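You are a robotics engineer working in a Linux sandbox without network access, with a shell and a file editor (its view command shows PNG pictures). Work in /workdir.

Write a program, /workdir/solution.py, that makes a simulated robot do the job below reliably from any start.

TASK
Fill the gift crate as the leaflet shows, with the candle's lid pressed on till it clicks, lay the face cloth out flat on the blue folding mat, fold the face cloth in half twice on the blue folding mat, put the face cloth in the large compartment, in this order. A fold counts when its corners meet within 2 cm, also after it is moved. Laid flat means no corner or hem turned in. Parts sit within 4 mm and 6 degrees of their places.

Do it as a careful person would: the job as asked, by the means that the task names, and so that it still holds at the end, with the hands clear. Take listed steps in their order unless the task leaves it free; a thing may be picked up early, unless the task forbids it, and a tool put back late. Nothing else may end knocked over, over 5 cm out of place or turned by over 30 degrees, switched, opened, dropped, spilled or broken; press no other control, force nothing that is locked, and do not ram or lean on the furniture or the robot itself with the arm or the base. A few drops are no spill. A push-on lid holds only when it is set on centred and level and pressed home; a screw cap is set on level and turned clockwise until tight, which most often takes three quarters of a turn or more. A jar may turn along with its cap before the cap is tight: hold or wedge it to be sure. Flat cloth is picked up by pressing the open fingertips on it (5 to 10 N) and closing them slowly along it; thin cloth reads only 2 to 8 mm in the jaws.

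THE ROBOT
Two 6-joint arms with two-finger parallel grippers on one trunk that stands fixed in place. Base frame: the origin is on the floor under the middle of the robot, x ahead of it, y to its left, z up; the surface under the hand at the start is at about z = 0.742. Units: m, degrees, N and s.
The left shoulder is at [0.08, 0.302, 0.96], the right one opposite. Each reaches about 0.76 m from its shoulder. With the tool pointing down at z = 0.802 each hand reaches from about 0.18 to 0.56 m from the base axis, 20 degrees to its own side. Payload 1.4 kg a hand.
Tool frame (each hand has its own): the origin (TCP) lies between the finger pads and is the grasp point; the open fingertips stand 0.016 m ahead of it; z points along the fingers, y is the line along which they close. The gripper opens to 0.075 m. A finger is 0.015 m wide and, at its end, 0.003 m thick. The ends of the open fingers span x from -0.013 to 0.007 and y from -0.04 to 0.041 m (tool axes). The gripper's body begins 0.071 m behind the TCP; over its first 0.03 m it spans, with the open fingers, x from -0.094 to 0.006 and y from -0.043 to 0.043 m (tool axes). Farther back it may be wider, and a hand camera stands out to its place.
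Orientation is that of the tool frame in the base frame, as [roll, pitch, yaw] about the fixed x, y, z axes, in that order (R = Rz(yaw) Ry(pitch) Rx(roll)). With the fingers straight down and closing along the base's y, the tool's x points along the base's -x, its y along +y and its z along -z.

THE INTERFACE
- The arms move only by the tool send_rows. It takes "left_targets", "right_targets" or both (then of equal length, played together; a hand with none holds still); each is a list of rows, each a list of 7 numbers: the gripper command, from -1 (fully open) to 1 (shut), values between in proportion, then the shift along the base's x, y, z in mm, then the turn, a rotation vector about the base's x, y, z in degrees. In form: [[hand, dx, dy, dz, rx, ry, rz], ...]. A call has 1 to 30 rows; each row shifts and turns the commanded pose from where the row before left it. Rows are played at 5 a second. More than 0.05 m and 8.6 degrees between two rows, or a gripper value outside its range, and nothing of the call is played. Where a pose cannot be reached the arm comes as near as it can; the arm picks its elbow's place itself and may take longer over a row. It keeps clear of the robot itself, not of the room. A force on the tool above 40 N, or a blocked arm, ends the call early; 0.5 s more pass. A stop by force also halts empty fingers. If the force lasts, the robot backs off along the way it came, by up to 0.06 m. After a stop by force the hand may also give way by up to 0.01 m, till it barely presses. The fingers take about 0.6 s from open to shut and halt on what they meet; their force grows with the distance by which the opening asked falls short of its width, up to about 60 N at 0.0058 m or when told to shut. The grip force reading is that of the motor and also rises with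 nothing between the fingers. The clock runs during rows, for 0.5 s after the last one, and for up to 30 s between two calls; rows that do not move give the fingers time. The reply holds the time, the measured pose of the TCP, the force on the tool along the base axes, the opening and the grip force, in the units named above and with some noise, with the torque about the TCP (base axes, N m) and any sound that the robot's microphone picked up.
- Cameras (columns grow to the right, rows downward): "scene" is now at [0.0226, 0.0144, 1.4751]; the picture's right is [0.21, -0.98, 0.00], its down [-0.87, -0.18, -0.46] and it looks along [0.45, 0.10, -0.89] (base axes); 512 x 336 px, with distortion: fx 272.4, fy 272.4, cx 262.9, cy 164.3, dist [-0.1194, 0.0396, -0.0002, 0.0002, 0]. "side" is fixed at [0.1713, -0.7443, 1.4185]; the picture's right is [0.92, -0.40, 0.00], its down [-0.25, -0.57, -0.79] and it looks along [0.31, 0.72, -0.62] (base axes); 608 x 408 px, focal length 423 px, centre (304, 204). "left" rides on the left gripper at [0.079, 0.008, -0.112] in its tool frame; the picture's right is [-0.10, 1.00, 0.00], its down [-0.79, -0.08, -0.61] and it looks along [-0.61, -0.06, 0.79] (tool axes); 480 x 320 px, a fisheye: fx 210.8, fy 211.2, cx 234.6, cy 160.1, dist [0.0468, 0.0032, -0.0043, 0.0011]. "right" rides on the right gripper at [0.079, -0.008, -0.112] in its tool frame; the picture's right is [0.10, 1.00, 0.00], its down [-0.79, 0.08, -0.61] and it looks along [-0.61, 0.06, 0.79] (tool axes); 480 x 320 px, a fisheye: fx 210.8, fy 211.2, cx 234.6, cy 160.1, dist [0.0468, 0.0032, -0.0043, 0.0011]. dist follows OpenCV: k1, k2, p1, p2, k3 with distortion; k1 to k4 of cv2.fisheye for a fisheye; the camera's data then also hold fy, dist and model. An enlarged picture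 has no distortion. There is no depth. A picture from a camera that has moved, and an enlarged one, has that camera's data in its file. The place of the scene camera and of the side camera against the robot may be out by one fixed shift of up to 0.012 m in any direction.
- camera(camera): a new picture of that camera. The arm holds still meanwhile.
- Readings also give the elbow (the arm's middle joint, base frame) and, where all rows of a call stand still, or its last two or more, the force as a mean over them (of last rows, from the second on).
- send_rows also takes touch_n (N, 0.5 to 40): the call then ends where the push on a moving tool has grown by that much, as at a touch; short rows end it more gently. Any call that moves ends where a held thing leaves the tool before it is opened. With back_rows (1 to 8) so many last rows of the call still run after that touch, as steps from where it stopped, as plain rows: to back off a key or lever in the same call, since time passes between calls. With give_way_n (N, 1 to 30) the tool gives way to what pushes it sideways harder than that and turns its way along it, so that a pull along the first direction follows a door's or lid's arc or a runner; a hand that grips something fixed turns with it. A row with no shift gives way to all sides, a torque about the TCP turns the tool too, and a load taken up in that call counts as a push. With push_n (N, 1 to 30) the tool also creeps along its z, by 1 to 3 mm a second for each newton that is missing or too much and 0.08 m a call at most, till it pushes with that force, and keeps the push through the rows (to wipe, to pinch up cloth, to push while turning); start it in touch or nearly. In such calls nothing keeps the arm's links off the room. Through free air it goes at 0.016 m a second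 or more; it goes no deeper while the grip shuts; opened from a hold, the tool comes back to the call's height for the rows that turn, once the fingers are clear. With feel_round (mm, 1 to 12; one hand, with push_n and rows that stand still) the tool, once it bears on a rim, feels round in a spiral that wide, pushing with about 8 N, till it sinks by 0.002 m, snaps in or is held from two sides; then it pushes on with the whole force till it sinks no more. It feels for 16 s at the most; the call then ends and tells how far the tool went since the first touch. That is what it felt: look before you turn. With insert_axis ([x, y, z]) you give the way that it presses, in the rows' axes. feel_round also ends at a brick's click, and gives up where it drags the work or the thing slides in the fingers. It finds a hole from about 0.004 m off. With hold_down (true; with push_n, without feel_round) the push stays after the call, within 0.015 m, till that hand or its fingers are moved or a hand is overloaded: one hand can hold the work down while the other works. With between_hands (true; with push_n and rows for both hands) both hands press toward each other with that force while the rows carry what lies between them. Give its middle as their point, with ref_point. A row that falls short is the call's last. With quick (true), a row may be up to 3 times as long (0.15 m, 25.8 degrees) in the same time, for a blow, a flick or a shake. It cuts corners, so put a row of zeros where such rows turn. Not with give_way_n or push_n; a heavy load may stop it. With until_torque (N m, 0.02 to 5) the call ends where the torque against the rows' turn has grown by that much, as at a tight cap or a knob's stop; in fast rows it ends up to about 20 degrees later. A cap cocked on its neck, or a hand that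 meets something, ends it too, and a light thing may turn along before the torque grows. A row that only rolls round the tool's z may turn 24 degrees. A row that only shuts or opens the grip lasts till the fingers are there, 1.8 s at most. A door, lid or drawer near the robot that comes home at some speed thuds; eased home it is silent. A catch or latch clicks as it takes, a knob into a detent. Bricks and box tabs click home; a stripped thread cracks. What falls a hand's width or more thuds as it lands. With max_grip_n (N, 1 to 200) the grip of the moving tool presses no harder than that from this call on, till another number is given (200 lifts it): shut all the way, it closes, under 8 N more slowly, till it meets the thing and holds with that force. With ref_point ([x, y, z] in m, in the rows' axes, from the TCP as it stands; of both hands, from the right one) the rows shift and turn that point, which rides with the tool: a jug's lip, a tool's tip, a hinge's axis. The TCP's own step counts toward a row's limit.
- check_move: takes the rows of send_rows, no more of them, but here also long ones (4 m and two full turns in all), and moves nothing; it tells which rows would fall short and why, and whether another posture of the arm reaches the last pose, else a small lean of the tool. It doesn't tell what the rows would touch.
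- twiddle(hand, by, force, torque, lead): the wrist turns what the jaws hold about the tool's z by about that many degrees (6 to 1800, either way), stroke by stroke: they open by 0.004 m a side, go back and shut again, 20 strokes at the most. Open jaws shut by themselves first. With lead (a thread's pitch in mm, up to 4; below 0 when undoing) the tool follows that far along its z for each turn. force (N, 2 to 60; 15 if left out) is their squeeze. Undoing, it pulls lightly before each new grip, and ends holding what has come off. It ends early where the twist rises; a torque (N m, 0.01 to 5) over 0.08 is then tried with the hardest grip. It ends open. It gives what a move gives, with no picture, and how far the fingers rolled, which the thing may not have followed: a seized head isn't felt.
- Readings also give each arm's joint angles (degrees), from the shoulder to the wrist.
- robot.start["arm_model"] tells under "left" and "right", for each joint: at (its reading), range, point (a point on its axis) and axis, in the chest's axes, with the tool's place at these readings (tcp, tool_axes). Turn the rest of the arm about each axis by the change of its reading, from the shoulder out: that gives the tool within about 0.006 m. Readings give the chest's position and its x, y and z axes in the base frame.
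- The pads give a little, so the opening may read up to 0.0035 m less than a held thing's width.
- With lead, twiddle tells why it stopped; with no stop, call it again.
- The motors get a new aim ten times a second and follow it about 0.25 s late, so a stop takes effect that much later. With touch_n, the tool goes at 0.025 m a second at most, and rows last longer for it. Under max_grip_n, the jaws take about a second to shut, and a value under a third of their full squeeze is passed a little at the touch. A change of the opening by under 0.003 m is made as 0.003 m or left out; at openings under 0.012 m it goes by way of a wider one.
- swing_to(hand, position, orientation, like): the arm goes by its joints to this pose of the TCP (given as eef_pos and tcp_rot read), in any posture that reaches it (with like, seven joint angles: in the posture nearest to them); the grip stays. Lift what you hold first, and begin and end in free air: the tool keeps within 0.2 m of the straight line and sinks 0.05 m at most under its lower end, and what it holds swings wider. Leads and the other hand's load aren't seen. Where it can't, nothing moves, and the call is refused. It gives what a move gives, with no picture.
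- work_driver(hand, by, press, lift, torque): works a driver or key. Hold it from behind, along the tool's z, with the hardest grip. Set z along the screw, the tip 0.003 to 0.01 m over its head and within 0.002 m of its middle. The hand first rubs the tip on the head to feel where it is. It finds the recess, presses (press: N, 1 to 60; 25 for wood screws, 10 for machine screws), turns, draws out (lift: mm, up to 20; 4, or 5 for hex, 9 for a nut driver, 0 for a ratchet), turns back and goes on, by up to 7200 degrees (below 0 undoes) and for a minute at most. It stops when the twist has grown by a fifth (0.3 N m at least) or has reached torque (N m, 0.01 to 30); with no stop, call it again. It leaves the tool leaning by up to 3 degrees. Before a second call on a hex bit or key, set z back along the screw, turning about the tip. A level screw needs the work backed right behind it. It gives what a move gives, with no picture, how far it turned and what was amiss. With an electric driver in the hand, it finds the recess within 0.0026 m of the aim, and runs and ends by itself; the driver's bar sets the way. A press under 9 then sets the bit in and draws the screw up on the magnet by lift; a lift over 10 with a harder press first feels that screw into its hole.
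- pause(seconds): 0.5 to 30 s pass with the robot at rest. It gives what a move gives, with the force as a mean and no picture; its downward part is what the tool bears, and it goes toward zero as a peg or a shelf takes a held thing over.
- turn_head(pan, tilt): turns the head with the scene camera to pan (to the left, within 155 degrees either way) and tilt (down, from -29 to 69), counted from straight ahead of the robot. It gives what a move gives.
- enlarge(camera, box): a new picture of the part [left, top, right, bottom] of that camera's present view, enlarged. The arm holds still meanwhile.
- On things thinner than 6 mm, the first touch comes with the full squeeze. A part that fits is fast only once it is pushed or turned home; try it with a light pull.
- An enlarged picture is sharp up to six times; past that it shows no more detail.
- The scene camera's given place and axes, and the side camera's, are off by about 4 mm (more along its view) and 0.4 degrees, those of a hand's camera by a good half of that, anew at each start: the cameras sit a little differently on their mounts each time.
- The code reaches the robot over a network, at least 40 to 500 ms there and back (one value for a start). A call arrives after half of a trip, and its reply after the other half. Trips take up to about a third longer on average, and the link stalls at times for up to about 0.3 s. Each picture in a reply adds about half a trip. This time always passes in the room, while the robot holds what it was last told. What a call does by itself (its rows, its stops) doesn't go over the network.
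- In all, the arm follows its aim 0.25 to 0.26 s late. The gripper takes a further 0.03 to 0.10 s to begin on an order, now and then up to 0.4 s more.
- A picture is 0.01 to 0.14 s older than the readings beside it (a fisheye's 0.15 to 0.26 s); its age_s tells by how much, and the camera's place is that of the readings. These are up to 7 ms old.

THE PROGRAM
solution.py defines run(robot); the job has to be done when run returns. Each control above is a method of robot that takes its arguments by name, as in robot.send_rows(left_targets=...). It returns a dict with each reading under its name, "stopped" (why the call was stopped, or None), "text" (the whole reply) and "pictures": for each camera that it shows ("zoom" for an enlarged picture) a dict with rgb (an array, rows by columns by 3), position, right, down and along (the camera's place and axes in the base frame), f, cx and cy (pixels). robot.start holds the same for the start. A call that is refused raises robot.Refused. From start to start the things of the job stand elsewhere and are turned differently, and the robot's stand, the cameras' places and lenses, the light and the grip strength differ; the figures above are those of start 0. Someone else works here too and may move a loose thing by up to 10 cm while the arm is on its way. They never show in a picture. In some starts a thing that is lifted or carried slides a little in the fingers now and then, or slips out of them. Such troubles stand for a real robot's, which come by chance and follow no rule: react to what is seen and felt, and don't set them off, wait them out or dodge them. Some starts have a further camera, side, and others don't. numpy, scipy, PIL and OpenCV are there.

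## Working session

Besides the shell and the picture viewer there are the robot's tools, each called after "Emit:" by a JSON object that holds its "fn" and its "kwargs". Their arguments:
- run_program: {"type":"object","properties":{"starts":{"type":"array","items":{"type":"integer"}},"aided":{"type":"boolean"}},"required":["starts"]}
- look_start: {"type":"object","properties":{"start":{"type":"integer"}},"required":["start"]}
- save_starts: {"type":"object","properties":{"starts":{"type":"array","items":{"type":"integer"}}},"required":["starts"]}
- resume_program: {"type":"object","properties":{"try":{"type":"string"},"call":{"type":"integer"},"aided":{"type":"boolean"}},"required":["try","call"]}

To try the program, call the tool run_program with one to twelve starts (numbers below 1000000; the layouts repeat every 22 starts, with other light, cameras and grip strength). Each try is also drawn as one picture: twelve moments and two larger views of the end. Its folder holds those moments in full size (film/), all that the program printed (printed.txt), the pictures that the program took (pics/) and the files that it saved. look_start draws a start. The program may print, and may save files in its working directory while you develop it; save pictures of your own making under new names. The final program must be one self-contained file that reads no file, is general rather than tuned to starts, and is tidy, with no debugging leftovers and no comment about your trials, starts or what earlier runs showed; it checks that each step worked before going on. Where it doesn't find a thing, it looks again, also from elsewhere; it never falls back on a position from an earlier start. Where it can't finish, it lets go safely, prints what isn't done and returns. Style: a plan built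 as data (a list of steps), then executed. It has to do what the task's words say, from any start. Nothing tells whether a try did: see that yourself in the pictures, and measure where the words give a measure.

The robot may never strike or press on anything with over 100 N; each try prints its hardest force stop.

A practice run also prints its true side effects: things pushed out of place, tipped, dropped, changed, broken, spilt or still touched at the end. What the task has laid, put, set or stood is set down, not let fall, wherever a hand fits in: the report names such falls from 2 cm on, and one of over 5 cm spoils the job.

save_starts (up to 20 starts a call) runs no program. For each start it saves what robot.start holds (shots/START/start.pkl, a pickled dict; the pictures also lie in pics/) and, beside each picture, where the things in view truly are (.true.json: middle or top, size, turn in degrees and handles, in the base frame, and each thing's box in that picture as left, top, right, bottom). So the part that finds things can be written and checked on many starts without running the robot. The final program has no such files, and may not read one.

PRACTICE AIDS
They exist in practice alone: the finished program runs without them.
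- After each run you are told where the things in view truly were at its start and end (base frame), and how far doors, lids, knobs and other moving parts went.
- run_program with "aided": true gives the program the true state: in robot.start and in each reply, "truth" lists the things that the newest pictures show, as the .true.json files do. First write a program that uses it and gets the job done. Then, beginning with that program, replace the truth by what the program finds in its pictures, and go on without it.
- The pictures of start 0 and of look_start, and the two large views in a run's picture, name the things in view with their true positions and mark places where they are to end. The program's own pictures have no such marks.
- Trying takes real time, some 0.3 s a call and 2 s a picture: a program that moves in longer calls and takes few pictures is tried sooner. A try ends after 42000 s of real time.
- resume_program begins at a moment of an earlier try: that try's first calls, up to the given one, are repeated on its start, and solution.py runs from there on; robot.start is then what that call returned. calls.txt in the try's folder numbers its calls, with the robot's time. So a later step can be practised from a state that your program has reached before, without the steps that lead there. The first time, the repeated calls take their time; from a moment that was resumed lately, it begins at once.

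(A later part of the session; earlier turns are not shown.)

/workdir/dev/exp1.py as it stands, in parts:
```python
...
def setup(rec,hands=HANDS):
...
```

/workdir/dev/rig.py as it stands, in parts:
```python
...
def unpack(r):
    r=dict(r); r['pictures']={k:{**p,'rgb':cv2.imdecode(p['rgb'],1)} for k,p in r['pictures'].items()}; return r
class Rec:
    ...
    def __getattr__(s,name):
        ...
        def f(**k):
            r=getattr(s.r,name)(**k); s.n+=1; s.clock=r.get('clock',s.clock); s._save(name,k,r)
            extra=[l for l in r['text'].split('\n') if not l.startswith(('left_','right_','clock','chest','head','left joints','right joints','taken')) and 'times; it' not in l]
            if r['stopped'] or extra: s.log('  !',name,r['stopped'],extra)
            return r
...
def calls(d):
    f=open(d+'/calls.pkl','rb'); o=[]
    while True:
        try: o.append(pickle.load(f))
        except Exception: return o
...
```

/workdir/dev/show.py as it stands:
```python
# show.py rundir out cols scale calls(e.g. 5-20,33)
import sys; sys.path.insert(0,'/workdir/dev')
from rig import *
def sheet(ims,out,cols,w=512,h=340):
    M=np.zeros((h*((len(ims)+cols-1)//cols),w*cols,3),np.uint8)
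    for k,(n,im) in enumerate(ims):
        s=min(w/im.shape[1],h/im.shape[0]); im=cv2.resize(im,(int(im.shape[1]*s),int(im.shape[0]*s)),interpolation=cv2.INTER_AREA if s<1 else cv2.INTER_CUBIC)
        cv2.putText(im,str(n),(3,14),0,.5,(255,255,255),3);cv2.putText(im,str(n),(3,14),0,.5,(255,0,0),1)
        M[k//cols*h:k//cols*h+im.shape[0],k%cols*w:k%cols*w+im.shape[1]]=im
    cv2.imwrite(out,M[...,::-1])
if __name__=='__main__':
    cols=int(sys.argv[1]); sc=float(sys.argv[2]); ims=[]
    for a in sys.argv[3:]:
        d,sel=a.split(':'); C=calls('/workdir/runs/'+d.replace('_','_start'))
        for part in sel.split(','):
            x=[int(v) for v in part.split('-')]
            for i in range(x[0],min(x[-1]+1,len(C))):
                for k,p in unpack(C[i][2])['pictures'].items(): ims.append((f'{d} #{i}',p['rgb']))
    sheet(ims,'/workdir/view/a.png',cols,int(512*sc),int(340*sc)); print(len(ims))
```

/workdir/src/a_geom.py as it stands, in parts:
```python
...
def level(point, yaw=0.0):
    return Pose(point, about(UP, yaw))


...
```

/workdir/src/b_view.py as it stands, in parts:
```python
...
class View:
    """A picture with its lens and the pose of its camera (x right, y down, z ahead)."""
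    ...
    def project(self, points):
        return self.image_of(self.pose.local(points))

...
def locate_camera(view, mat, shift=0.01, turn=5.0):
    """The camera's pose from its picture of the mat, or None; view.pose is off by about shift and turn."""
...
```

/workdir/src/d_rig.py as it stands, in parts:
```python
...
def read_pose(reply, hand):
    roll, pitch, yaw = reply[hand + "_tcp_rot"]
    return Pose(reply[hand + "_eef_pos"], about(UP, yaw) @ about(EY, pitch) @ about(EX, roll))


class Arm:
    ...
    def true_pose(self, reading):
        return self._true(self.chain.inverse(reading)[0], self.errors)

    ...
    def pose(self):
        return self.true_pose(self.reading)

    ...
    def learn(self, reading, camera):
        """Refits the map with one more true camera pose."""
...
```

```bash
cd /workdir; cat runs/005_start3/log.txt | sed 's/  */ /g'; cat runs/005_start15/log.txt | sed 's/  */ /g'
```

```text
[4 4s] mat [0.4276 0.1258 0.742 ] 0.08599664788142503 [0.43, 0.115, 0.742]
[6 9s] right innov [ 3.2721 -7.5292 3.4846 0.694 1.1978 -2.6294]
[8 11s] right innov [ 3.022 -0.2413 -0.2809 0.1318 -0.1252 -0.2661]
[10 15s] right innov [ 2.612 -0.7238 2.1472 -0.3164 0.2283 0.4048]
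[12 18s] right innov [-0.0719 2.2544 0.6027 -0.4306 0.1635 -0.5259]
[26 27s] 19.044765186439726
[30 35s] 23.946028514857726
[37 52s] arrive q [ 61.18 41.25 -26.14 -31.03 -1.9 18.18] cmd-q [ 0.11 0.32 0.04 -1.19 0.55 0.48] p [0.397 0.0325 0.8044] F [-0.5 0.7 1. ] [-0.01, 0.03, 0.06] 0.0
[39 53s] pause q [ 61.25 41.32 -25.89 -32.05 -1.76 18.24] cmd-q [ 0.05 0.25 -0.21 -0.17 0.41 0.42] p [0.3988 0.0345 0.803 ] F [-0.84 -0.41 0.76] [0.02, 0.03, 0.02] 0.0
[40 55s] pause q [ 61.24 41.32 -25.86 -32.08 -1.76 18.23] cmd-q [ 0.05 0.26 -0.25 -0.14 0.42 0.43] p [0.3988 0.0344 0.8029] F [-0.6 -0.62 0.48] [0.02, 0.05, 0.01] 0.0
[41 56s] pause q [ 61.24 41.32 -25.86 -32.08 -1.76 18.23] cmd-q [ 0.05 0.26 -0.25 -0.14 0.42 0.43] p [0.3988 0.0344 0.8029] F [-0.36 -0.62 0.5 ] [-0.04, 0.02, 0.0] 0.0
[42 57s] step 0.5 q [ 61.75 41.89 -25.81 -31.99 -1.37 18.63] cmd-q [0.04 0.19 0.21 0.28 0.53 0.52] p [0.3948 0.0353 0.7982] F [-0.9 -1.2 1.3] [0.02, -0.03, 0.04] 0.0
[43 58s] step 1.0 q [ 62.26 42.38 -25.32 -31.55 -0.73 19.05] cmd-q [0.03 0.2 0.22 0.33 0.39 0.61] p [0.3887 0.0327 0.7922] F [-1.1 -1.4 -0.2] [0.03, 0.0, -0.02] 0.0
[44 59s] step 1.3 q [ 62.44 42.46 -24.53 -31.42 -0.64 19.23] cmd-q [ 0.15 0.41 -0.28 0.51 0.6 0.72] p [0.384 0.0297 0.7882] F [-1.1 -0.8 -0.1] [-0.01, 0.0, -0.01] 0.0
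[45 60s] step 1.5 q [ 62.59 42.8 -24.63 -31.15 -0.41 19.48] cmd-q [0.2 0.28 0.03 0.43 0.57 0.67] p [0.3824 0.0291 0.7861] F [-0.9 -1.6 1. ] [0.03, 0.0, 0.0] 0.0
[46 61s] step 1.7 q [ 62.86 42.9 -24.19 -31.08 -0.27 19.85] cmd-q [ 0.13 0.38 -0.21 0.56 0.63 0.5 ] p [0.3787 0.0282 0.7835] F [-1.1 -1.3 1.4] [0.0, 0.0, 0.0] 0.0
[47 62s] step 1.4 q [ 62.71 43.08 -25.13 -30.61 0.06 19.89] cmd-q [-0.01 -0.11 0.43 -0.21 0. 0.17] p [0.3824 0.0289 0.7859] F [-1.4 -2. -0.6] [0.03, -0.06, -0.04] 0.0
[48 63s] step 1.1 q [ 62.51 42.96 -25.23 -30.69 -0.02 19.89] cmd-q [-0.11 -0.28 0.23 -0.43 -0.22 -0.13] p [0.3843 0.0289 0.7873] F [ 1.6 1.3 -1. ] [-0.03, 0.0, -0.02] 0.0
[49 64s] step 0.8 q [ 62.2 42.85 -25.61 -30.8 -0.09 19.87] cmd-q [-0.11 -0.47 0.31 -0.61 -0.46 -0.42] p [0.388 0.0295 0.7897] F [ 0.5 1.6 -0.6] [0.0, 0.0, 0.02] 0.0
[50 65s] step 0.5 q [ 61.82 42.76 -25.91 -30.94 -0.54 19.5 ] cmd-q [-0.03 -0.69 0.31 -0.78 -0.3 -0.34] p [0.3913 0.0299 0.7916] F [ 0.4 -0.3 -1.9] [-0.05, -0.02, -0.04] 0.0
[51 66s] step 0.2 q [ 61.58 42.26 -26.2 -31.36 -0.74 19.24] cmd-q [-0.08 -0.49 0.29 -0.65 -0.4 -0.39] p [0.3958 0.0323 0.7968] F [-0.7 -0.6 -1.1] [-0.05, 0.0, 0.01] 0.0
[52 67s] step -0.1 q [ 61.29 41.73 -25.97 -32.06 -0.97 18.95] cmd-q [-0.09 -0.25 -0.23 -0.25 -0.48 -0.39] p [0.3994 0.0331 0.8002] F [2.9 3.1 0.1] [-0.06, 0.06, -0.02] 0.0
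[53 68s] step -0.4 q [ 60.91 41.69 -26.73 -32.08 -1.44 18.58] cmd-q [-0.02 -0.51 0.22 -0.54 -0.31 -0.32] p [0.404 0.0348 0.8039] F [ 2.8 1.7 -1.2] [-0.05, 0.02, -0.03] 0.0
[54 69s] step -0.6 q [ 60.66 41.58 -26.99 -32.31 -1.69 18.33] cmd-q [ 0.04 -0.6 0.29 -0.5 -0.26 -0.27] p [0.4071 0.0356 0.806 ] F [ 0.7 0.7 -2.2] [-0.02, 0.01, -0.03] 0.0
[55 70s] step 0.0 q [ 61.12 41.53 -25.78 -32.47 -1.61 18.4 ] cmd-q [ 0.18 0.05 -0.33 0.26 0.26 0.26] p [0.4002 0.0339 0.801 ] F [-0.4 -0.4 -1. ] [0.02, 0.0, -0.01] 0.0
[56 71s] step 0.3 q [ 61.53 41.74 -25.81 -32.04 -1.4 18.51] cmd-q [0.07 0.14 0.01 0.12 0.36 0.45] p [0.3966 0.0344 0.7994] F [0.2 0.3 0.3] [0.01, -0.03, 0.02] 0.0
[57 72s] step 0.6 q [ 61.86 42.04 -25.8 -31.65 -1.24 18.84] cmd-q [0.03 0.13 0.3 0.04 0.5 0.42] p [0.3931 0.0344 0.7969] F [-3. -2.4 0.7] [0.04, -0.04, 0.0] 0.0
[58 73s] step 1.0 q [ 62.28 42.25 -25.25 -31.5 -0.8 19.16] cmd-q [0.01 0.33 0.15 0.28 0.46 0.5 ] p [0.3882 0.0328 0.7929] F [-0.9 0.4 0.9] [0.01, 0.0, 0.02] 0.0
[60 76s] tilt 0 z 12 q [ 61.31 53.35 -40.61 -14.23 -1.08 18.98] cmd-q [-0.01 0.15 0.35 -0.56 -0.25 -0.32] p [0.3804 0.0148 0.7727] F [-0.52 -0.28 1.06] [-0.07, 0.02, -0.02] 0.0
[61 78s] tilt 0 z 6 q [ 61.26 53.99 -40.38 -15. -1.09 18.93] cmd-q [ 0.04 0.08 0.45 -0.69 -0.24 -0.27] p [0.3805 0.0144 0.7666] F [-0.83 -0.56 1.22] [-0.04, -0.01, -0.03] 0.0
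[62 79s] tilt 0 z 2 q [ 61.26 54.26 -39.93 -15.72 -1.09 18.93] cmd-q [ 0.04 0.2 0.19 -0.55 -0.24 -0.27] p [0.3802 0.0141 0.7625] F [-0.25 0.08 0.82] [-0.01, 0.01, 0.02] 0.0
[63 80s] tilt 0 z -2 q [ 61.27 54.74 -39.92 -16.31 -1.08 18.94] cmd-q [ 0.03 0.12 0.36 -0.54 -0.25 -0.28] p [0.3807 0.0147 0.7585] F [-1.54 -1.02 1.17] [-0.02, -0.03, -0.03] 0.0
[64 82s] tilt 0 z -6 q [ 61.23 55.06 -39.86 -16.59 -1.09 18.9 ] cmd-q [ 0.06 0.21 0.46 -0.83 -0.24 -0.24] p [0.3807 0.0143 0.7557] F [-1.12 -0.49 3.75] [-0.01, -0.01, 0.0] 0.0
[65 83s] tilt 0 z -10 q [ 61.25 55.15 -39.87 -16.58 -1.1 18.82] cmd-q [ 0.05 0.53 0.61 -1.4 -0.23 -0.16] p [0.3804 0.0141 0.755 ] F [-1.67 -1.85 8.34] [-0.04, 0.0, -0.05] 0.0
[66 85s] tilt 0 z -15 q [ 61.25 55.23 -39.83 -16.59 -1.1 18.81] cmd-q [ 0.05 0.99 0.72 -2.07 -0.23 -0.16] p [0.3801 0.0138 0.7543] F [-0.37 -0.47 15.17] [-0.04, -0.03, -0.07] 0.0
[67 86s] tilt 0 z -20 q [ 61.21 55.35 -39.82 -16.63 -1.1 18.88] cmd-q [ 0.09 1.42 0.82 -2.71 -0.23 -0.22] p [0.38 0.0134 0.7534] F [ 0.1 0.02 21.41] [-0.05, -0.06, -0.03] 0.0
[68 88s] tilt 0 z -10 q [ 61.27 55.12 -39.82 -16.59 -1.19 18.84] cmd-q [ 0.02 0.57 0.56 -1.39 -0.14 -0.18] p [0.38 0.0144 0.7551] F [ 1.85 2.3 12.19] [0.0, -0.07, -0.01] 0.0
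[69 89s] tilt 0 z 0 q [ 61.22 54.86 -39.9 -16.35 -1.19 18.78] cmd-q [ 0.08 -0.2 0.26 -0.21 -0.14 -0.13] p [0.3806 0.0143 0.7575] F [2.91 2.99 1.05] [-0.01, -0.02, 0.02] 0.0
[70 90s] tilt 0 z 10 q [ 61.25 54.26 -40.35 -15.21 -1.2 18.82] cmd-q [ 0.04 -0.58 0.21 0.11 -0.13 -0.17] p [0.3802 0.0144 0.7643] F [ 0.71 0.37 -1.09] [0.02, 0.0, -0.04] 0.0
[72 94s] tilt 35 z 12 q [ 61.22 27.72 13.65 -78.21 -1.21 18.86] cmd-q [ 0.06 0.33 -0.08 -0.36 -0.16 -0.2 ] p [0.3799 0.0138 0.7714] F [-0.34 0.13 0.92] [-0.01, -0.05, -0.03] 0.0
[73 95s] tilt 35 z 6 q [ 61.22 28.55 13.76 -79.15 -1.21 18.86] cmd-q [ 0.06 0.48 -0.03 -0.56 -0.16 -0.2 ] p [0.38 0.0139 0.7664] F [-0.29 -0.06 1.34] [-0.02, 0.02, 0.0] 0.0
[74 97s] tilt 35 z 2 q [ 61.32 29.31 13.88 -80.02 -1.15 18.94] cmd-q [-0.04 0.39 -0.06 -0.44 -0.22 -0.29] p [0.3795 0.0144 0.7619] F [-0.3 0. 1.28] [-0.08, 0.05, -0.02] 0.0
[75 98s] tilt 35 z -2 q [ 61.29 30. 13.9 -80.75 -1.17 18.92] cmd-q [-0.01 0.37 -0.01 -0.46 -0.2 -0.26] p [0.3798 0.0144 0.7579] F [ 0.01 -0.14 1.29] [-0.04, 0.06, -0.06] 0.0
[76 100s] tilt 35 z -6 q [ 61.24 30.33 13.97 -81.04 -1.21 18.88] cmd-q [ 0.04 0.73 -0.02 -0.91 -0.16 -0.22] p [0.3797 0.0138 0.7557] F [-3.21 -2.65 10.39] [-0.08, 0.1, -0.02] 0.0
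[77 101s] tilt 35 z -10 q [ 61.27 30.49 13.94 -81.07 -1.19 18.9 ] cmd-q [ 0.01 1.26 0.05 -1.62 -0.18 -0.25] p [0.3794 0.0138 0.7547] F [-6.98 -6.61 21.23] [-0.16, 0.09, -0.03] 0.0
[78 102s] tilt 35 z -15 q [ 61.25 30.88 14.02 -81.34 -1.21 18.9 ] cmd-q [ 0.03 1.74 0.01 -2.25 -0.16 -0.24] p [0.3788 0.0131 0.7519] F [-10.99 -10.82 32.29] [-0.18, 0.09, -0.03] 0.0
[79 104s] ! send_rows stopped in row 3 (right hand): the force on the tool passed its limit at 51 N (the readings are from after the stop); the commanded pose is now the measured one ['stops so far: 1, the hardest at 51 N', 'stopped in row 3 (right hand): the force on the tool passed its limit at 51 N (the readings are from after the stop); the commanded pose is now the measured one']
[79 104s] tilt 35 z -20 q [ 61.19 30.72 13.9 -81.85 -1.17 18.74] cmd-q [0. 0. 0. 0. 0. 0.] p [0.3817 0.015 0.7545] F [-13.23 -12.86 35.55] [-0.08, 0.03, -0.05] 0.0009
[80 105s] ! send_rows None ['stops so far: 1, the hardest at 51 N']
[80 105s] tilt 35 z -10 q [ 61.42 30.95 13.74 -81.72 -1.1 18.86] cmd-q [-0.14 0.79 0.25 -0.96 -0.27 -0.2 ] p [0.3804 0.0161 0.7533] F [-8.46 -8.66 27.91] [-0.12, 0.11, 0.01] 0.0006
[81 106s] ! send_rows None ['stops so far: 1, the hardest at 51 N']
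[81 106s] tilt 35 z 0 q [ 61.48 30.42 13.85 -81.61 -1.11 18.81] cmd-q [-0.2 -0.39 -0. 0.77 -0.25 -0.15] p [0.3805 0.0168 0.7565] F [-0.31 -0.22 7.3 ] [-0.01, 0.03, 0.03] 0.0004
[82 108s] ! send_rows None ['stops so far: 1, the hardest at 51 N']
[82 108s] tilt 35 z 10 q [ 61.33 29.26 13.8 -79. -1.2 18.82] cmd-q [-0.05 -0.89 -0.17 0.05 -0.16 -0.16] p [0.3771 0.0122 0.7608] F [ 0.72 0.95 -2.15] [0.04, -0.04, -0.03] 0.0
[83 109s] ! send_rows None ['stops so far: 1, the hardest at 51 N']
[83 109s] pre q [ 61.35 27.52 13.81 -77.26 -1.19 18.83] cmd-q [-0.07 -0.75 -0.49 0.23 -0.18 -0.18] p [0.3764 0.0116 0.7706] F [ 0.13 -0.04 -1.72] [0.04, -0.03, -0.01] 0.0
[84 111s] ! send_rows stopped in row 4 (right hand): the force on the tool changed by as much as was asked; the commanded pose now lies on the row's line, as far along as the tool got ['stops so far: 1, the hardest at 51 N', "stopped in row 4 (right hand): the force on the tool changed by as much as was asked; the commanded pose now lies on the row's line, as far along as the tool got"]
[84 111s] stopped in row 4 (right hand): the force on the tool changed by as much as was asked; the commanded pose now lies on the row's line, as far along as the tool got
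[84 111s] touch q [ 61.38 29.71 13.77 -78.71 -1.11 18.88] cmd-q [0. 0. 0. 0. 0. 0.] p [0.3753 0.0106 0.7571] F [-2.3 -2.4 1.7] [0.0, -0.03, -0.02] 0.0
[85 112s] ! send_rows None ['stops so far: 1, the hardest at 51 N']
[85 112s] still q [ 61.29 29.71 13.77 -78.72 -1.2 18.88] cmd-q [ 0.09 0. -0.01 0.01 0.09 -0.01] p [0.3756 0.0103 0.7571] F [-0.71 -0.63 0.98] [-0.01, 0.02, 0.0] 0.0
[86 114s] ! send_rows None ['stops so far: 1, the hardest at 51 N']
[86 114s] back q [ 61.25 27.2 13.69 -78.43 -1.22 18.78] cmd-q [ 0.03 -0.43 -0.37 1.4 -0.15 -0.13] p [0.3814 0.0156 0.7755] F [ 0.24 0.19 -1.76] [0.04, -0.06, -0.05] 0.0
[87 115s] ! send_rows None ['stops so far: 1, the hardest at 51 N']
[87 115s] near q [ 61.24 29.48 13.79 -80.42 -1.24 18.79] cmd-q [ 0.04 0.05 0. 0.14 -0.12 -0.13] p [0.3809 0.0151 0.7616] F [-0.36 -0.04 1.23] [-0.03, 0.04, -0.03] 0.0
[88 118s] ! send_rows None ['stops so far: 1, the hardest at 51 N']
[88 118s] None
[88 118s] push q [ 61.38 30.73 12.76 -79.82 -1.21 18.76] cmd-q [-0.1 -1.19 1.04 -0.46 -0.15 -0.11] p [0.3808 0.0164 0.7562] F [-4.68 -4.51 9.48] [-0.06, 0.04, -0.08] 0.0
[89 119s] ! send_rows None ['stops so far: 1, the hardest at 51 N']
[89 119s] still q [ 61.37 30.72 12.78 -79.83 -1.22 18.76] cmd-q [-0.09 -1.18 1.02 -0.45 -0.15 -0.1 ] p [0.3808 0.0163 0.7562] F [-4.4 -4.39 10.4 ] [-0.01, 0.06, -0.04] 0.0
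[90 121s] ! send_rows None ['stops so far: 1, the hardest at 51 N']
[90 121s] back q [ 61.34 28.6 12.6 -78.65 -1.23 18.78] cmd-q [-0.06 -1.84 0.71 1.61 -0.14 -0.12] p [0.3836 0.0189 0.7706] F [ 0.51 0.64 -1.69] [0.03, -0.06, -0.01] 0.0
[90 121s] END wall 301 cpu 2
[4 4s] mat [0.4226 0.0727 0.742 ] 0.1941430204323092 [0.43, 0.065, 0.742]
[6 8s] left innov [-2.3101 -6.3826 -0.2655 0.6538 -2.6818 -5.1528]
[8 11s] left innov [-0.6136 -2.1983 0.5726 0.1794 0.0705 -0.3558]
[10 14s] left innov [-0.041 1.2486 0.1131 -0.2325 -0.0814 0.6059]
[12 17s] left innov [-0.2212 1.1639 -0.356 -0.1665 0.1087 -0.0949]
[15 24s] right innov [ 0.1757 -0.155 0.8943 1.4381 -0.3299 -2.1101]
[17 27s] right innov [ 0.9989 -0.6175 -0.7244 0.3106 -0.0231 -0.648 ]
[19 30s] right innov [ 3.3388 0.3582 1.4239 -0.4407 0.3021 0.6779]
[21 33s] right innov [ 1.125 2.1067 0.0237 -0.3992 0.1729 -0.6644]
[24 37s] cloth [[0.33, 0.402, 0.743], [0.26, 0.329, 0.743], [0.316, 0.188, 0.745], [0.394, 0.396, 0.746]] 0.8 0.33 0.075 0.075
[26 42s] left pressed [-3.1206 -0.8829 -2.1412] [-2.21 -0.03 12.21]
[28 49s] left shut 0.0083 [-2.18 -1.71 14.74]
[32 52s] cloth [[0.355, 0.403, 0.743], [0.26, 0.329, 0.744], [0.303, 0.156, 0.745], [0.419, 0.179, 0.798]] 0.798 0.35 0.0039 0.075
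[34 56s] ! send_rows None ['right hand out of reach, approached as far as the arm can: row 15 (row 15: the arm would meet the other arm; short by 0.004 m and 1.0 degrees)']
[35 58s] right pressed [-12.5994 -89.329 89.724 ] [-0.04 -0.35 0.61]
[37 60s] right shut 0.0 [-0.53 -0.85 0.77]
[41 62s] cloth [[0.499, 0.23, 0.746], [0.259, 0.33, 0.745], [0.348, 0.101, 0.745], [0.422, 0.179, 0.945]] 0.945 0.4 0.0039 0.0
[44 65s] cloth [[0.47, 0.124, 0.817], [0.301, 0.254, 0.744], [0.492, 0.118, 0.8], [0.419, 0.159, 1.046]] 1.047 0.23 0.0039 0.0
[47 66s] cloth [[0.47, 0.134, 0.82], [0.3, 0.254, 0.744], [0.491, 0.122, 0.803], [0.42, 0.173, 1.048]] 1.049 0.22 0.0039 0.0
[47 66s] [ 2.31 -0.44 1.08] [1.96 0.89 1.95]
[50 68s] cloth [[0.474, 0.143, 0.823], [0.3, 0.253, 0.745], [0.493, 0.132, 0.805], [0.422, 0.183, 1.05]] 1.051 0.22 0.0039 0.0
[50 68s] [ 2.01 -0.8 0.83] [1.83 1.2 2.09]
[53 70s] cloth [[0.564, 0.158, 0.791], [0.348, 0.222, 0.746], [0.588, 0.162, 0.782], [0.518, 0.178, 1.03]] 1.034 0.23 0.0039 0.0
[56 73s] cloth [[0.538, 0.146, 0.748], [0.348, 0.221, 0.746], [0.587, 0.137, 0.752], [0.419, 0.178, 0.86]] 0.86 0.29 0.0039 0.0
[59 76s] cloth [[0.489, 0.197, 0.764], [0.324, 0.213, 0.746], [0.519, 0.223, 0.745], [0.311, 0.178, 0.764]] 0.786 0.31 0.0039 0.0
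[61 81s] ! send_rows None ['right hand out of reach, approached as far as the arm can: row 14 (row 14: joint 4 at its end (1 is at the shoulder); short by 0.017 m and 3.0 degrees)']
[63 81s] cloth [[0.493, 0.191, 0.763], [0.33, 0.218, 0.745], [0.525, 0.221, 0.745], [0.265, 0.23, 0.776]] 0.784 0.32 0.0399 0.04
[63 81s] END wall 466 cpu 2
```

```bash
cd /workdir
sed -i "s/'taken'))/'taken','stops so far','stopped in'))/" dev/rig.py
python3 dev/show.py 3 1 005_3:13-38
```

```text
18
```

View /workdir/view/a.png

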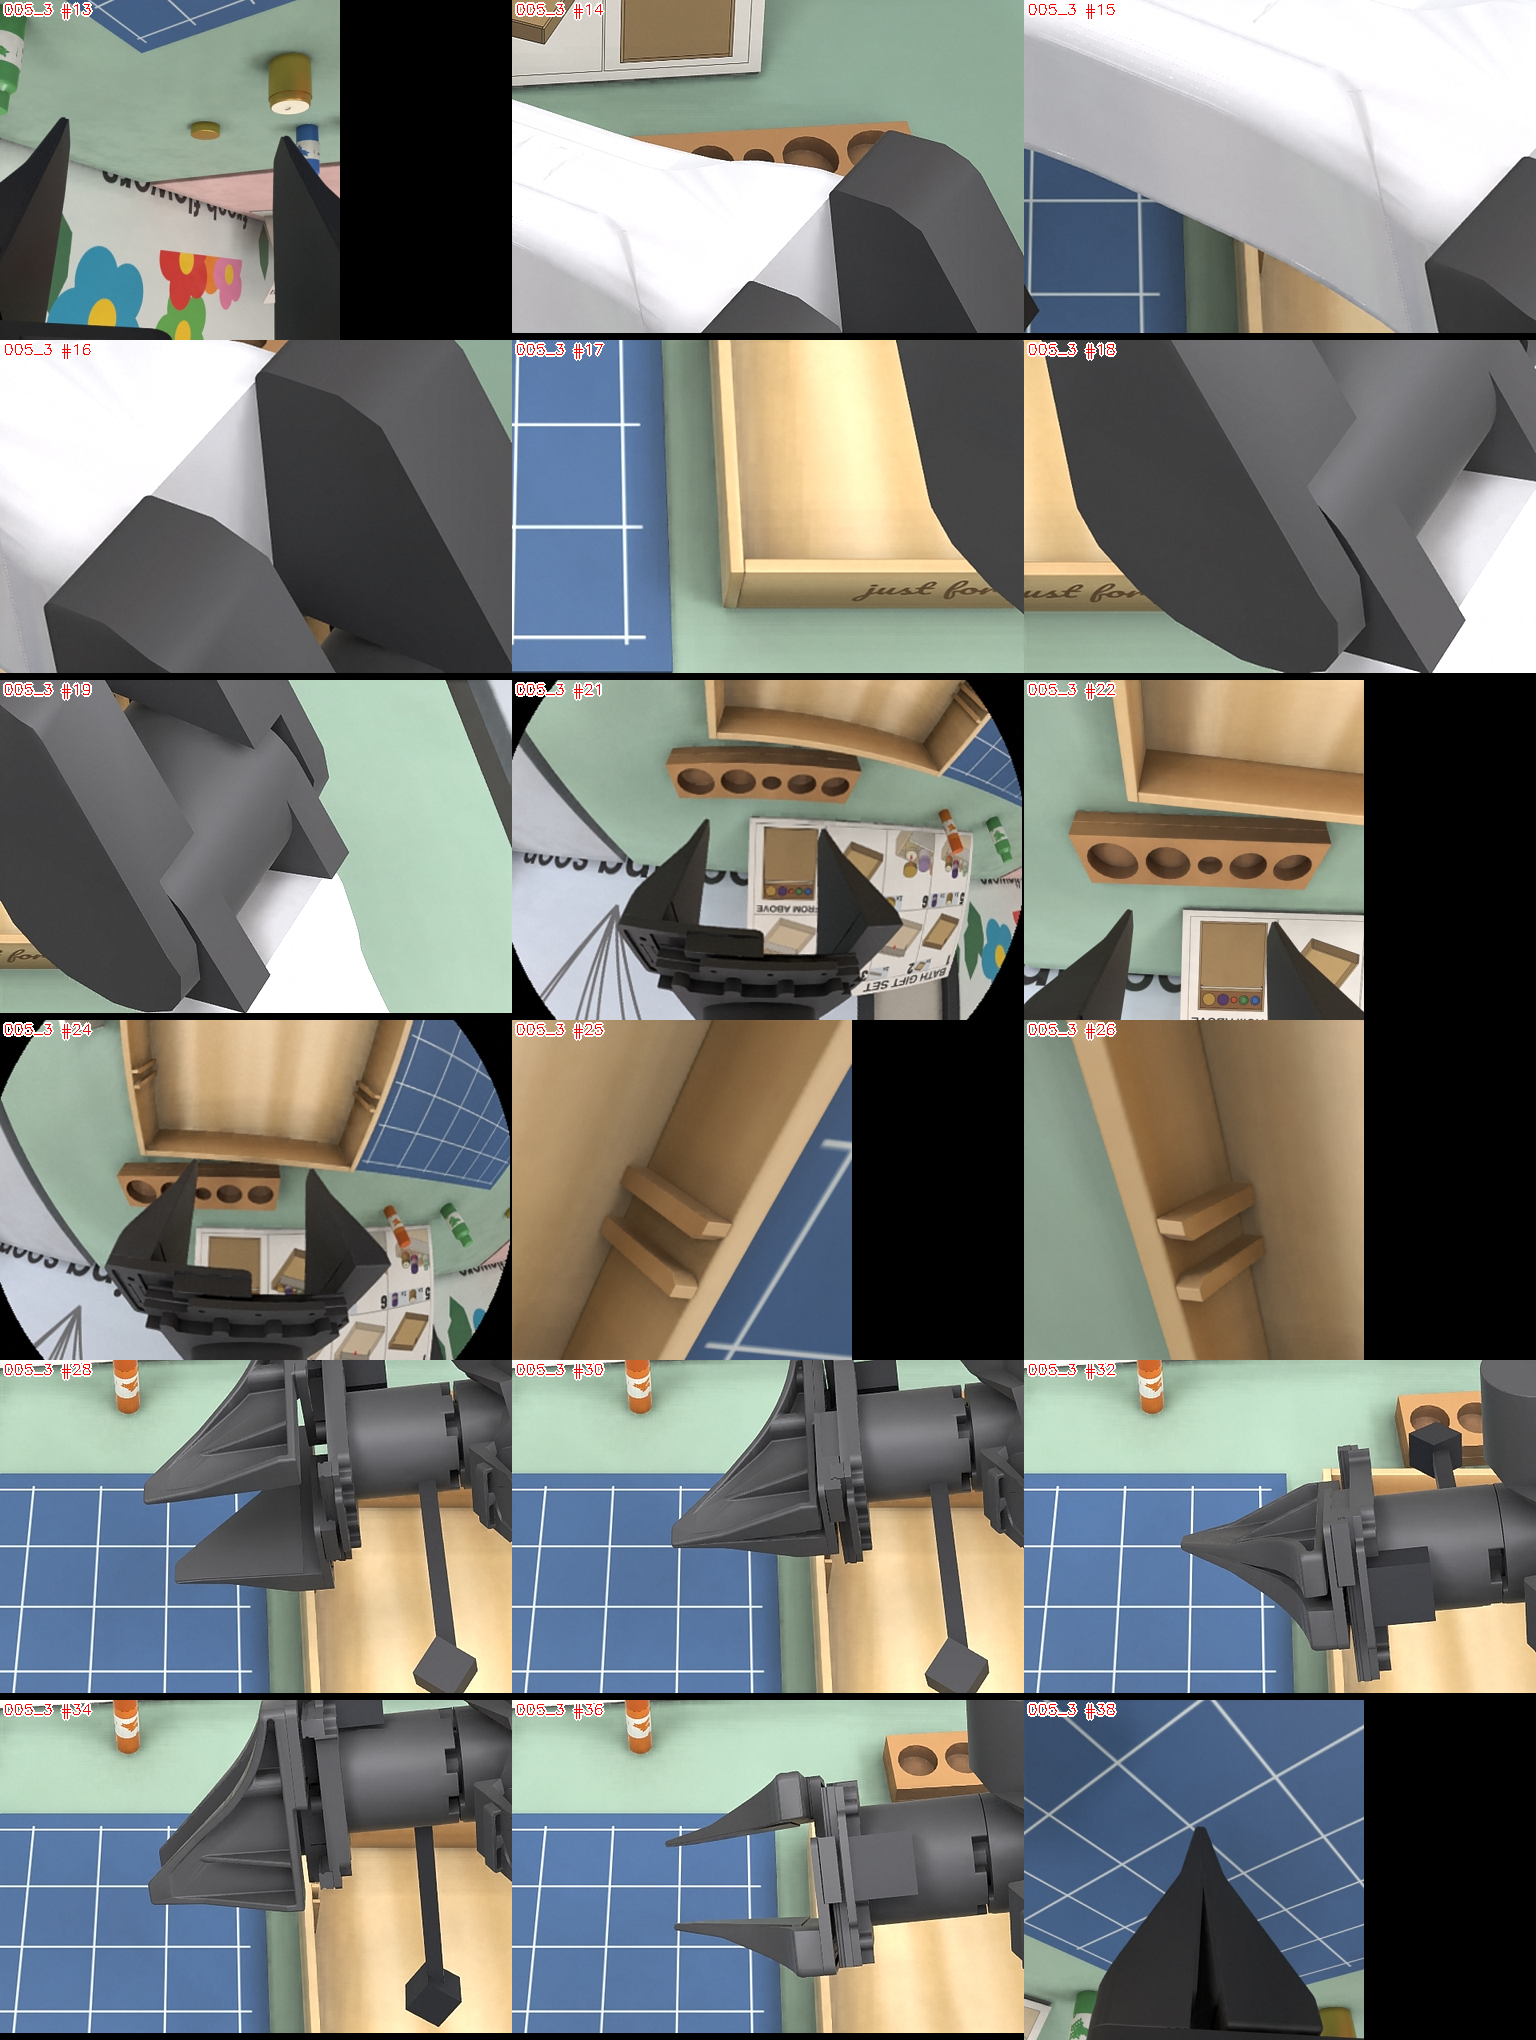

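```bash
cd /workdir; cat > dev/meas.py <<'E'
import sys; sys.path.insert(0,'dev')
from exp1 import *
C=calls('runs/005_start3'); mat=level([.43,.115,.742])
st=unpack(C[0][2]); a=Arm('right',st)
pic=lambda i:View(list(unpack(C[i][2])['pictures'].values())[0])
z=pic(4); seat=z.reported.inv()@locate_camera(z,mat,.015,1.5)
def hv(i):
    v=pic(i); v.reading=v.reported@a.nominal_mount.inv(); v.pose=a.true_pose(v.reading)@a.mount; return v
def sv(i):
    v=pic(i); v.pose=v.reported@seat; return v
for i in(6,8,10,12):
    v=hv(i); a.learn(v.reading,locate_camera(v,mat))
def rect(v,O,U,V,ur,vr,s,step=10):
    u,w=np.meshgrid(np.arange(ur[0]*s,ur[1]*s)/s,np.arange(vr[0]*s,vr[1]*s)/s)
    px=v.project(O+u[...,None]*U/1000+w[...,None]*V/1000).astype(np.float32)
    im=(np.clip(cv2.remap(v.rgb,px[...,0],px[...,1],cv2.INTER_CUBIC),0,1)*255).astype(np.uint8)
    for x in range(ur[0],ur[1]):
        if x%step==0:
            cv2.putText(im,str(x),(int((x-ur[0])*s)-8,10),0,.35,(255,0,0))
            for y in range(vr[0],vr[1]):
                if y%step==0: cv2.drawMarker(im,(int((x-ur[0])*s),int((y-vr[0])*s)),(255,0,0),0,5); cv2.putText(im,str(y),(0,int((y-vr[0])*s)+3),0,.35,(255,0,0))
    return im
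def save(rows,f='view/a.png'):
    R=[]
    for r in rows:
        h=max(i.shape[0] for i in r); R.append(np.hstack([np.pad(i,((0,h-i.shape[0]),(0,4),(0,0))) for i in r]))
    w=max(i.shape[1] for i in R); cv2.imwrite(f,np.vstack([np.pad(i,((0,4),(0,w-i.shape[1]),(0,0))) for i in R])[...,::-1])
if __name__=='__main__':
    T=a.true_pose(read_pose(C[33][2],'right')); i1=rect(sv(34),T([0,-.02*np.sign(-T.R[2,1]),0]),T.R[:,2],T.R[:,0],(-170,30),(-110,120),2.6,20)
    T=a.true_pose(read_pose(C[35][2],'right')); i2=rect(sv(36),T([-.005,0,0]),T.R[:,2],T.R[:,1],(-110,30),(-60,60),5)
    I=level([.632,-.236,.766],-86); i3=rect(hv(22),I.p,I.R[:,0],I.R[:,1],(-105,105),(-35,35),6)
    Cc=np.array([.43,-.18,.78]); i4=rect(hv(25),Cc,EX,EY,(45,90),(75,112),11,5);i5=rect(hv(26),Cc,EX,EY,(45,90),(-112,-75),11,5)
    save([[i1,i2],[i3],[i4,i5]]); print(a.errors,hv(25).pose.p-Cc)
E
python3 dev/meas.py; cp view/a.png view/b.png;  grep -v innov runs/005_start14/log.txt | grep -v "stops so far: 1, the hardest at 45 N'\]" | sed 's/  */ /g' | cut -c1-230; python3 dev/show.py 4 .75 005_14:23-63
```

```text
[ 0.0058  0.0055  0.0014  0.0198  0.0157 -0.043   0.0035  0.0012  0.113   0.0057  0.0012 -0.0003 -0.0025 -0.0031 -0.0012 -0.0034  0.002   0.0019] [ 0.0188 -0.0114  0.165 ]
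[4 4s] mat [ 0.4186 -0.0385 0.742 ] 0.15212220763146148 [0.43, -0.035, 0.742]
[15 23s] no fix
[17 26s] no fix
[19 29s] no fix
[21 32s] no fix
[24 35s] cloth [[0.361, 0.32, 0.743], [0.282, 0.263, 0.743], [0.314, 0.106, 0.745], [0.436, 0.311, 0.744]] 0.797 0.36 0.075 0.075
[26 40s] left pressed [-3.3001 0.4565 -1.6467] [-0.95 0.57 14.35]
[28 47s] left shut 0.0086 [-0.75 -1.95 16.68]
[32 50s] cloth [[0.382, 0.302, 0.743], [0.282, 0.263, 0.744], [0.297, 0.089, 0.745], [0.422, 0.081, 0.792]] 0.803 0.35 0.0037 0.075
[34 54s] ! send_rows None ['right hand out of reach, approached as far as the arm can: row 13 (row 13: the arm would meet the other arm; short by 0.023 m and 3.0 degrees)']
[35 54s] ! send_rows None ['right hand out of reach, approached as far as the arm can: row 1 (row 1: the arm would meet the other arm; short by 0.005 m and 0.0 degrees)']
[35 54s] right pressed [ -21.4332 -145.3561 125.6171] [ 0.4 -1. 1.4]
[37 56s] right shut 0.0 [ 0.02 -0.22 0.22]
[39 58s] ! send_rows None ['left hand out of reach, approached as far as the arm can: row 1 (row 1: the arm would meet the other arm; short by 0.018 m and 0.0 degrees)']
[41 58s] cloth [[0.382, 0.302, 0.743], [0.282, 0.263, 0.743], [0.295, 0.087, 0.745], [0.424, 0.08, 0.807]] 0.818 0.35 0.0037 0.0
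[44 60s] cloth [[0.478, 0.219, 0.743], [0.282, 0.26, 0.754], [0.275, 0.062, 0.745], [0.425, 0.061, 0.912]] 0.921 0.44 0.0037 0.0
[47 62s] cloth [[0.478, 0.219, 0.743], [0.282, 0.26, 0.754], [0.275, 0.062, 0.745], [0.424, 0.073, 0.913]] 0.922 0.43 0.0037 0.0
[47 62s] [ 2.12 -1.55 -0.26] [-1.42 0.7 -1.68]
[50 63s] cloth [[0.478, 0.218, 0.743], [0.282, 0.26, 0.754], [0.275, 0.061, 0.745], [0.423, 0.083, 0.912]] 0.922 0.43 0.0037 0.0
[50 63s] [ 2.41 -1.56 -0.1 ] [-2.12 0.66 -2.31]
[53 65s] cloth [[0.5, 0.229, 0.743], [0.278, 0.243, 0.744], [0.372, -0.011, 0.745], [0.523, 0.078, 0.897]] 0.905 0.59 0.0037 0.0
[56 68s] cloth [[0.504, 0.237, 0.743], [0.282, 0.225, 0.744], [0.385, -0.026, 0.745], [0.469, 0.059, 0.763]] 0.776 0.6 0.0036 0.0
[57 69s] ! send_rows stopped in row 3 (left hand): the force on the tool passed its limit at 45 N (the readings are from after the stop); the commanded pose is now the measured one ['stops so far: 1, the hardest at 45 N', 'stopped
[59 69s] cloth [[0.515, 0.228, 0.743], [0.289, 0.214, 0.744], [0.394, -0.036, 0.745], [0.479, 0.048, 0.766]] 0.775 0.6 0.0037 0.0
[63 75s] cloth [[0.523, 0.229, 0.743], [0.289, 0.212, 0.744], [0.407, -0.033, 0.745], [0.462, -0.016, 0.762]] 0.777 0.62 0.0397 0.04
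[63 75s] END wall 404 cpu 2
25
```

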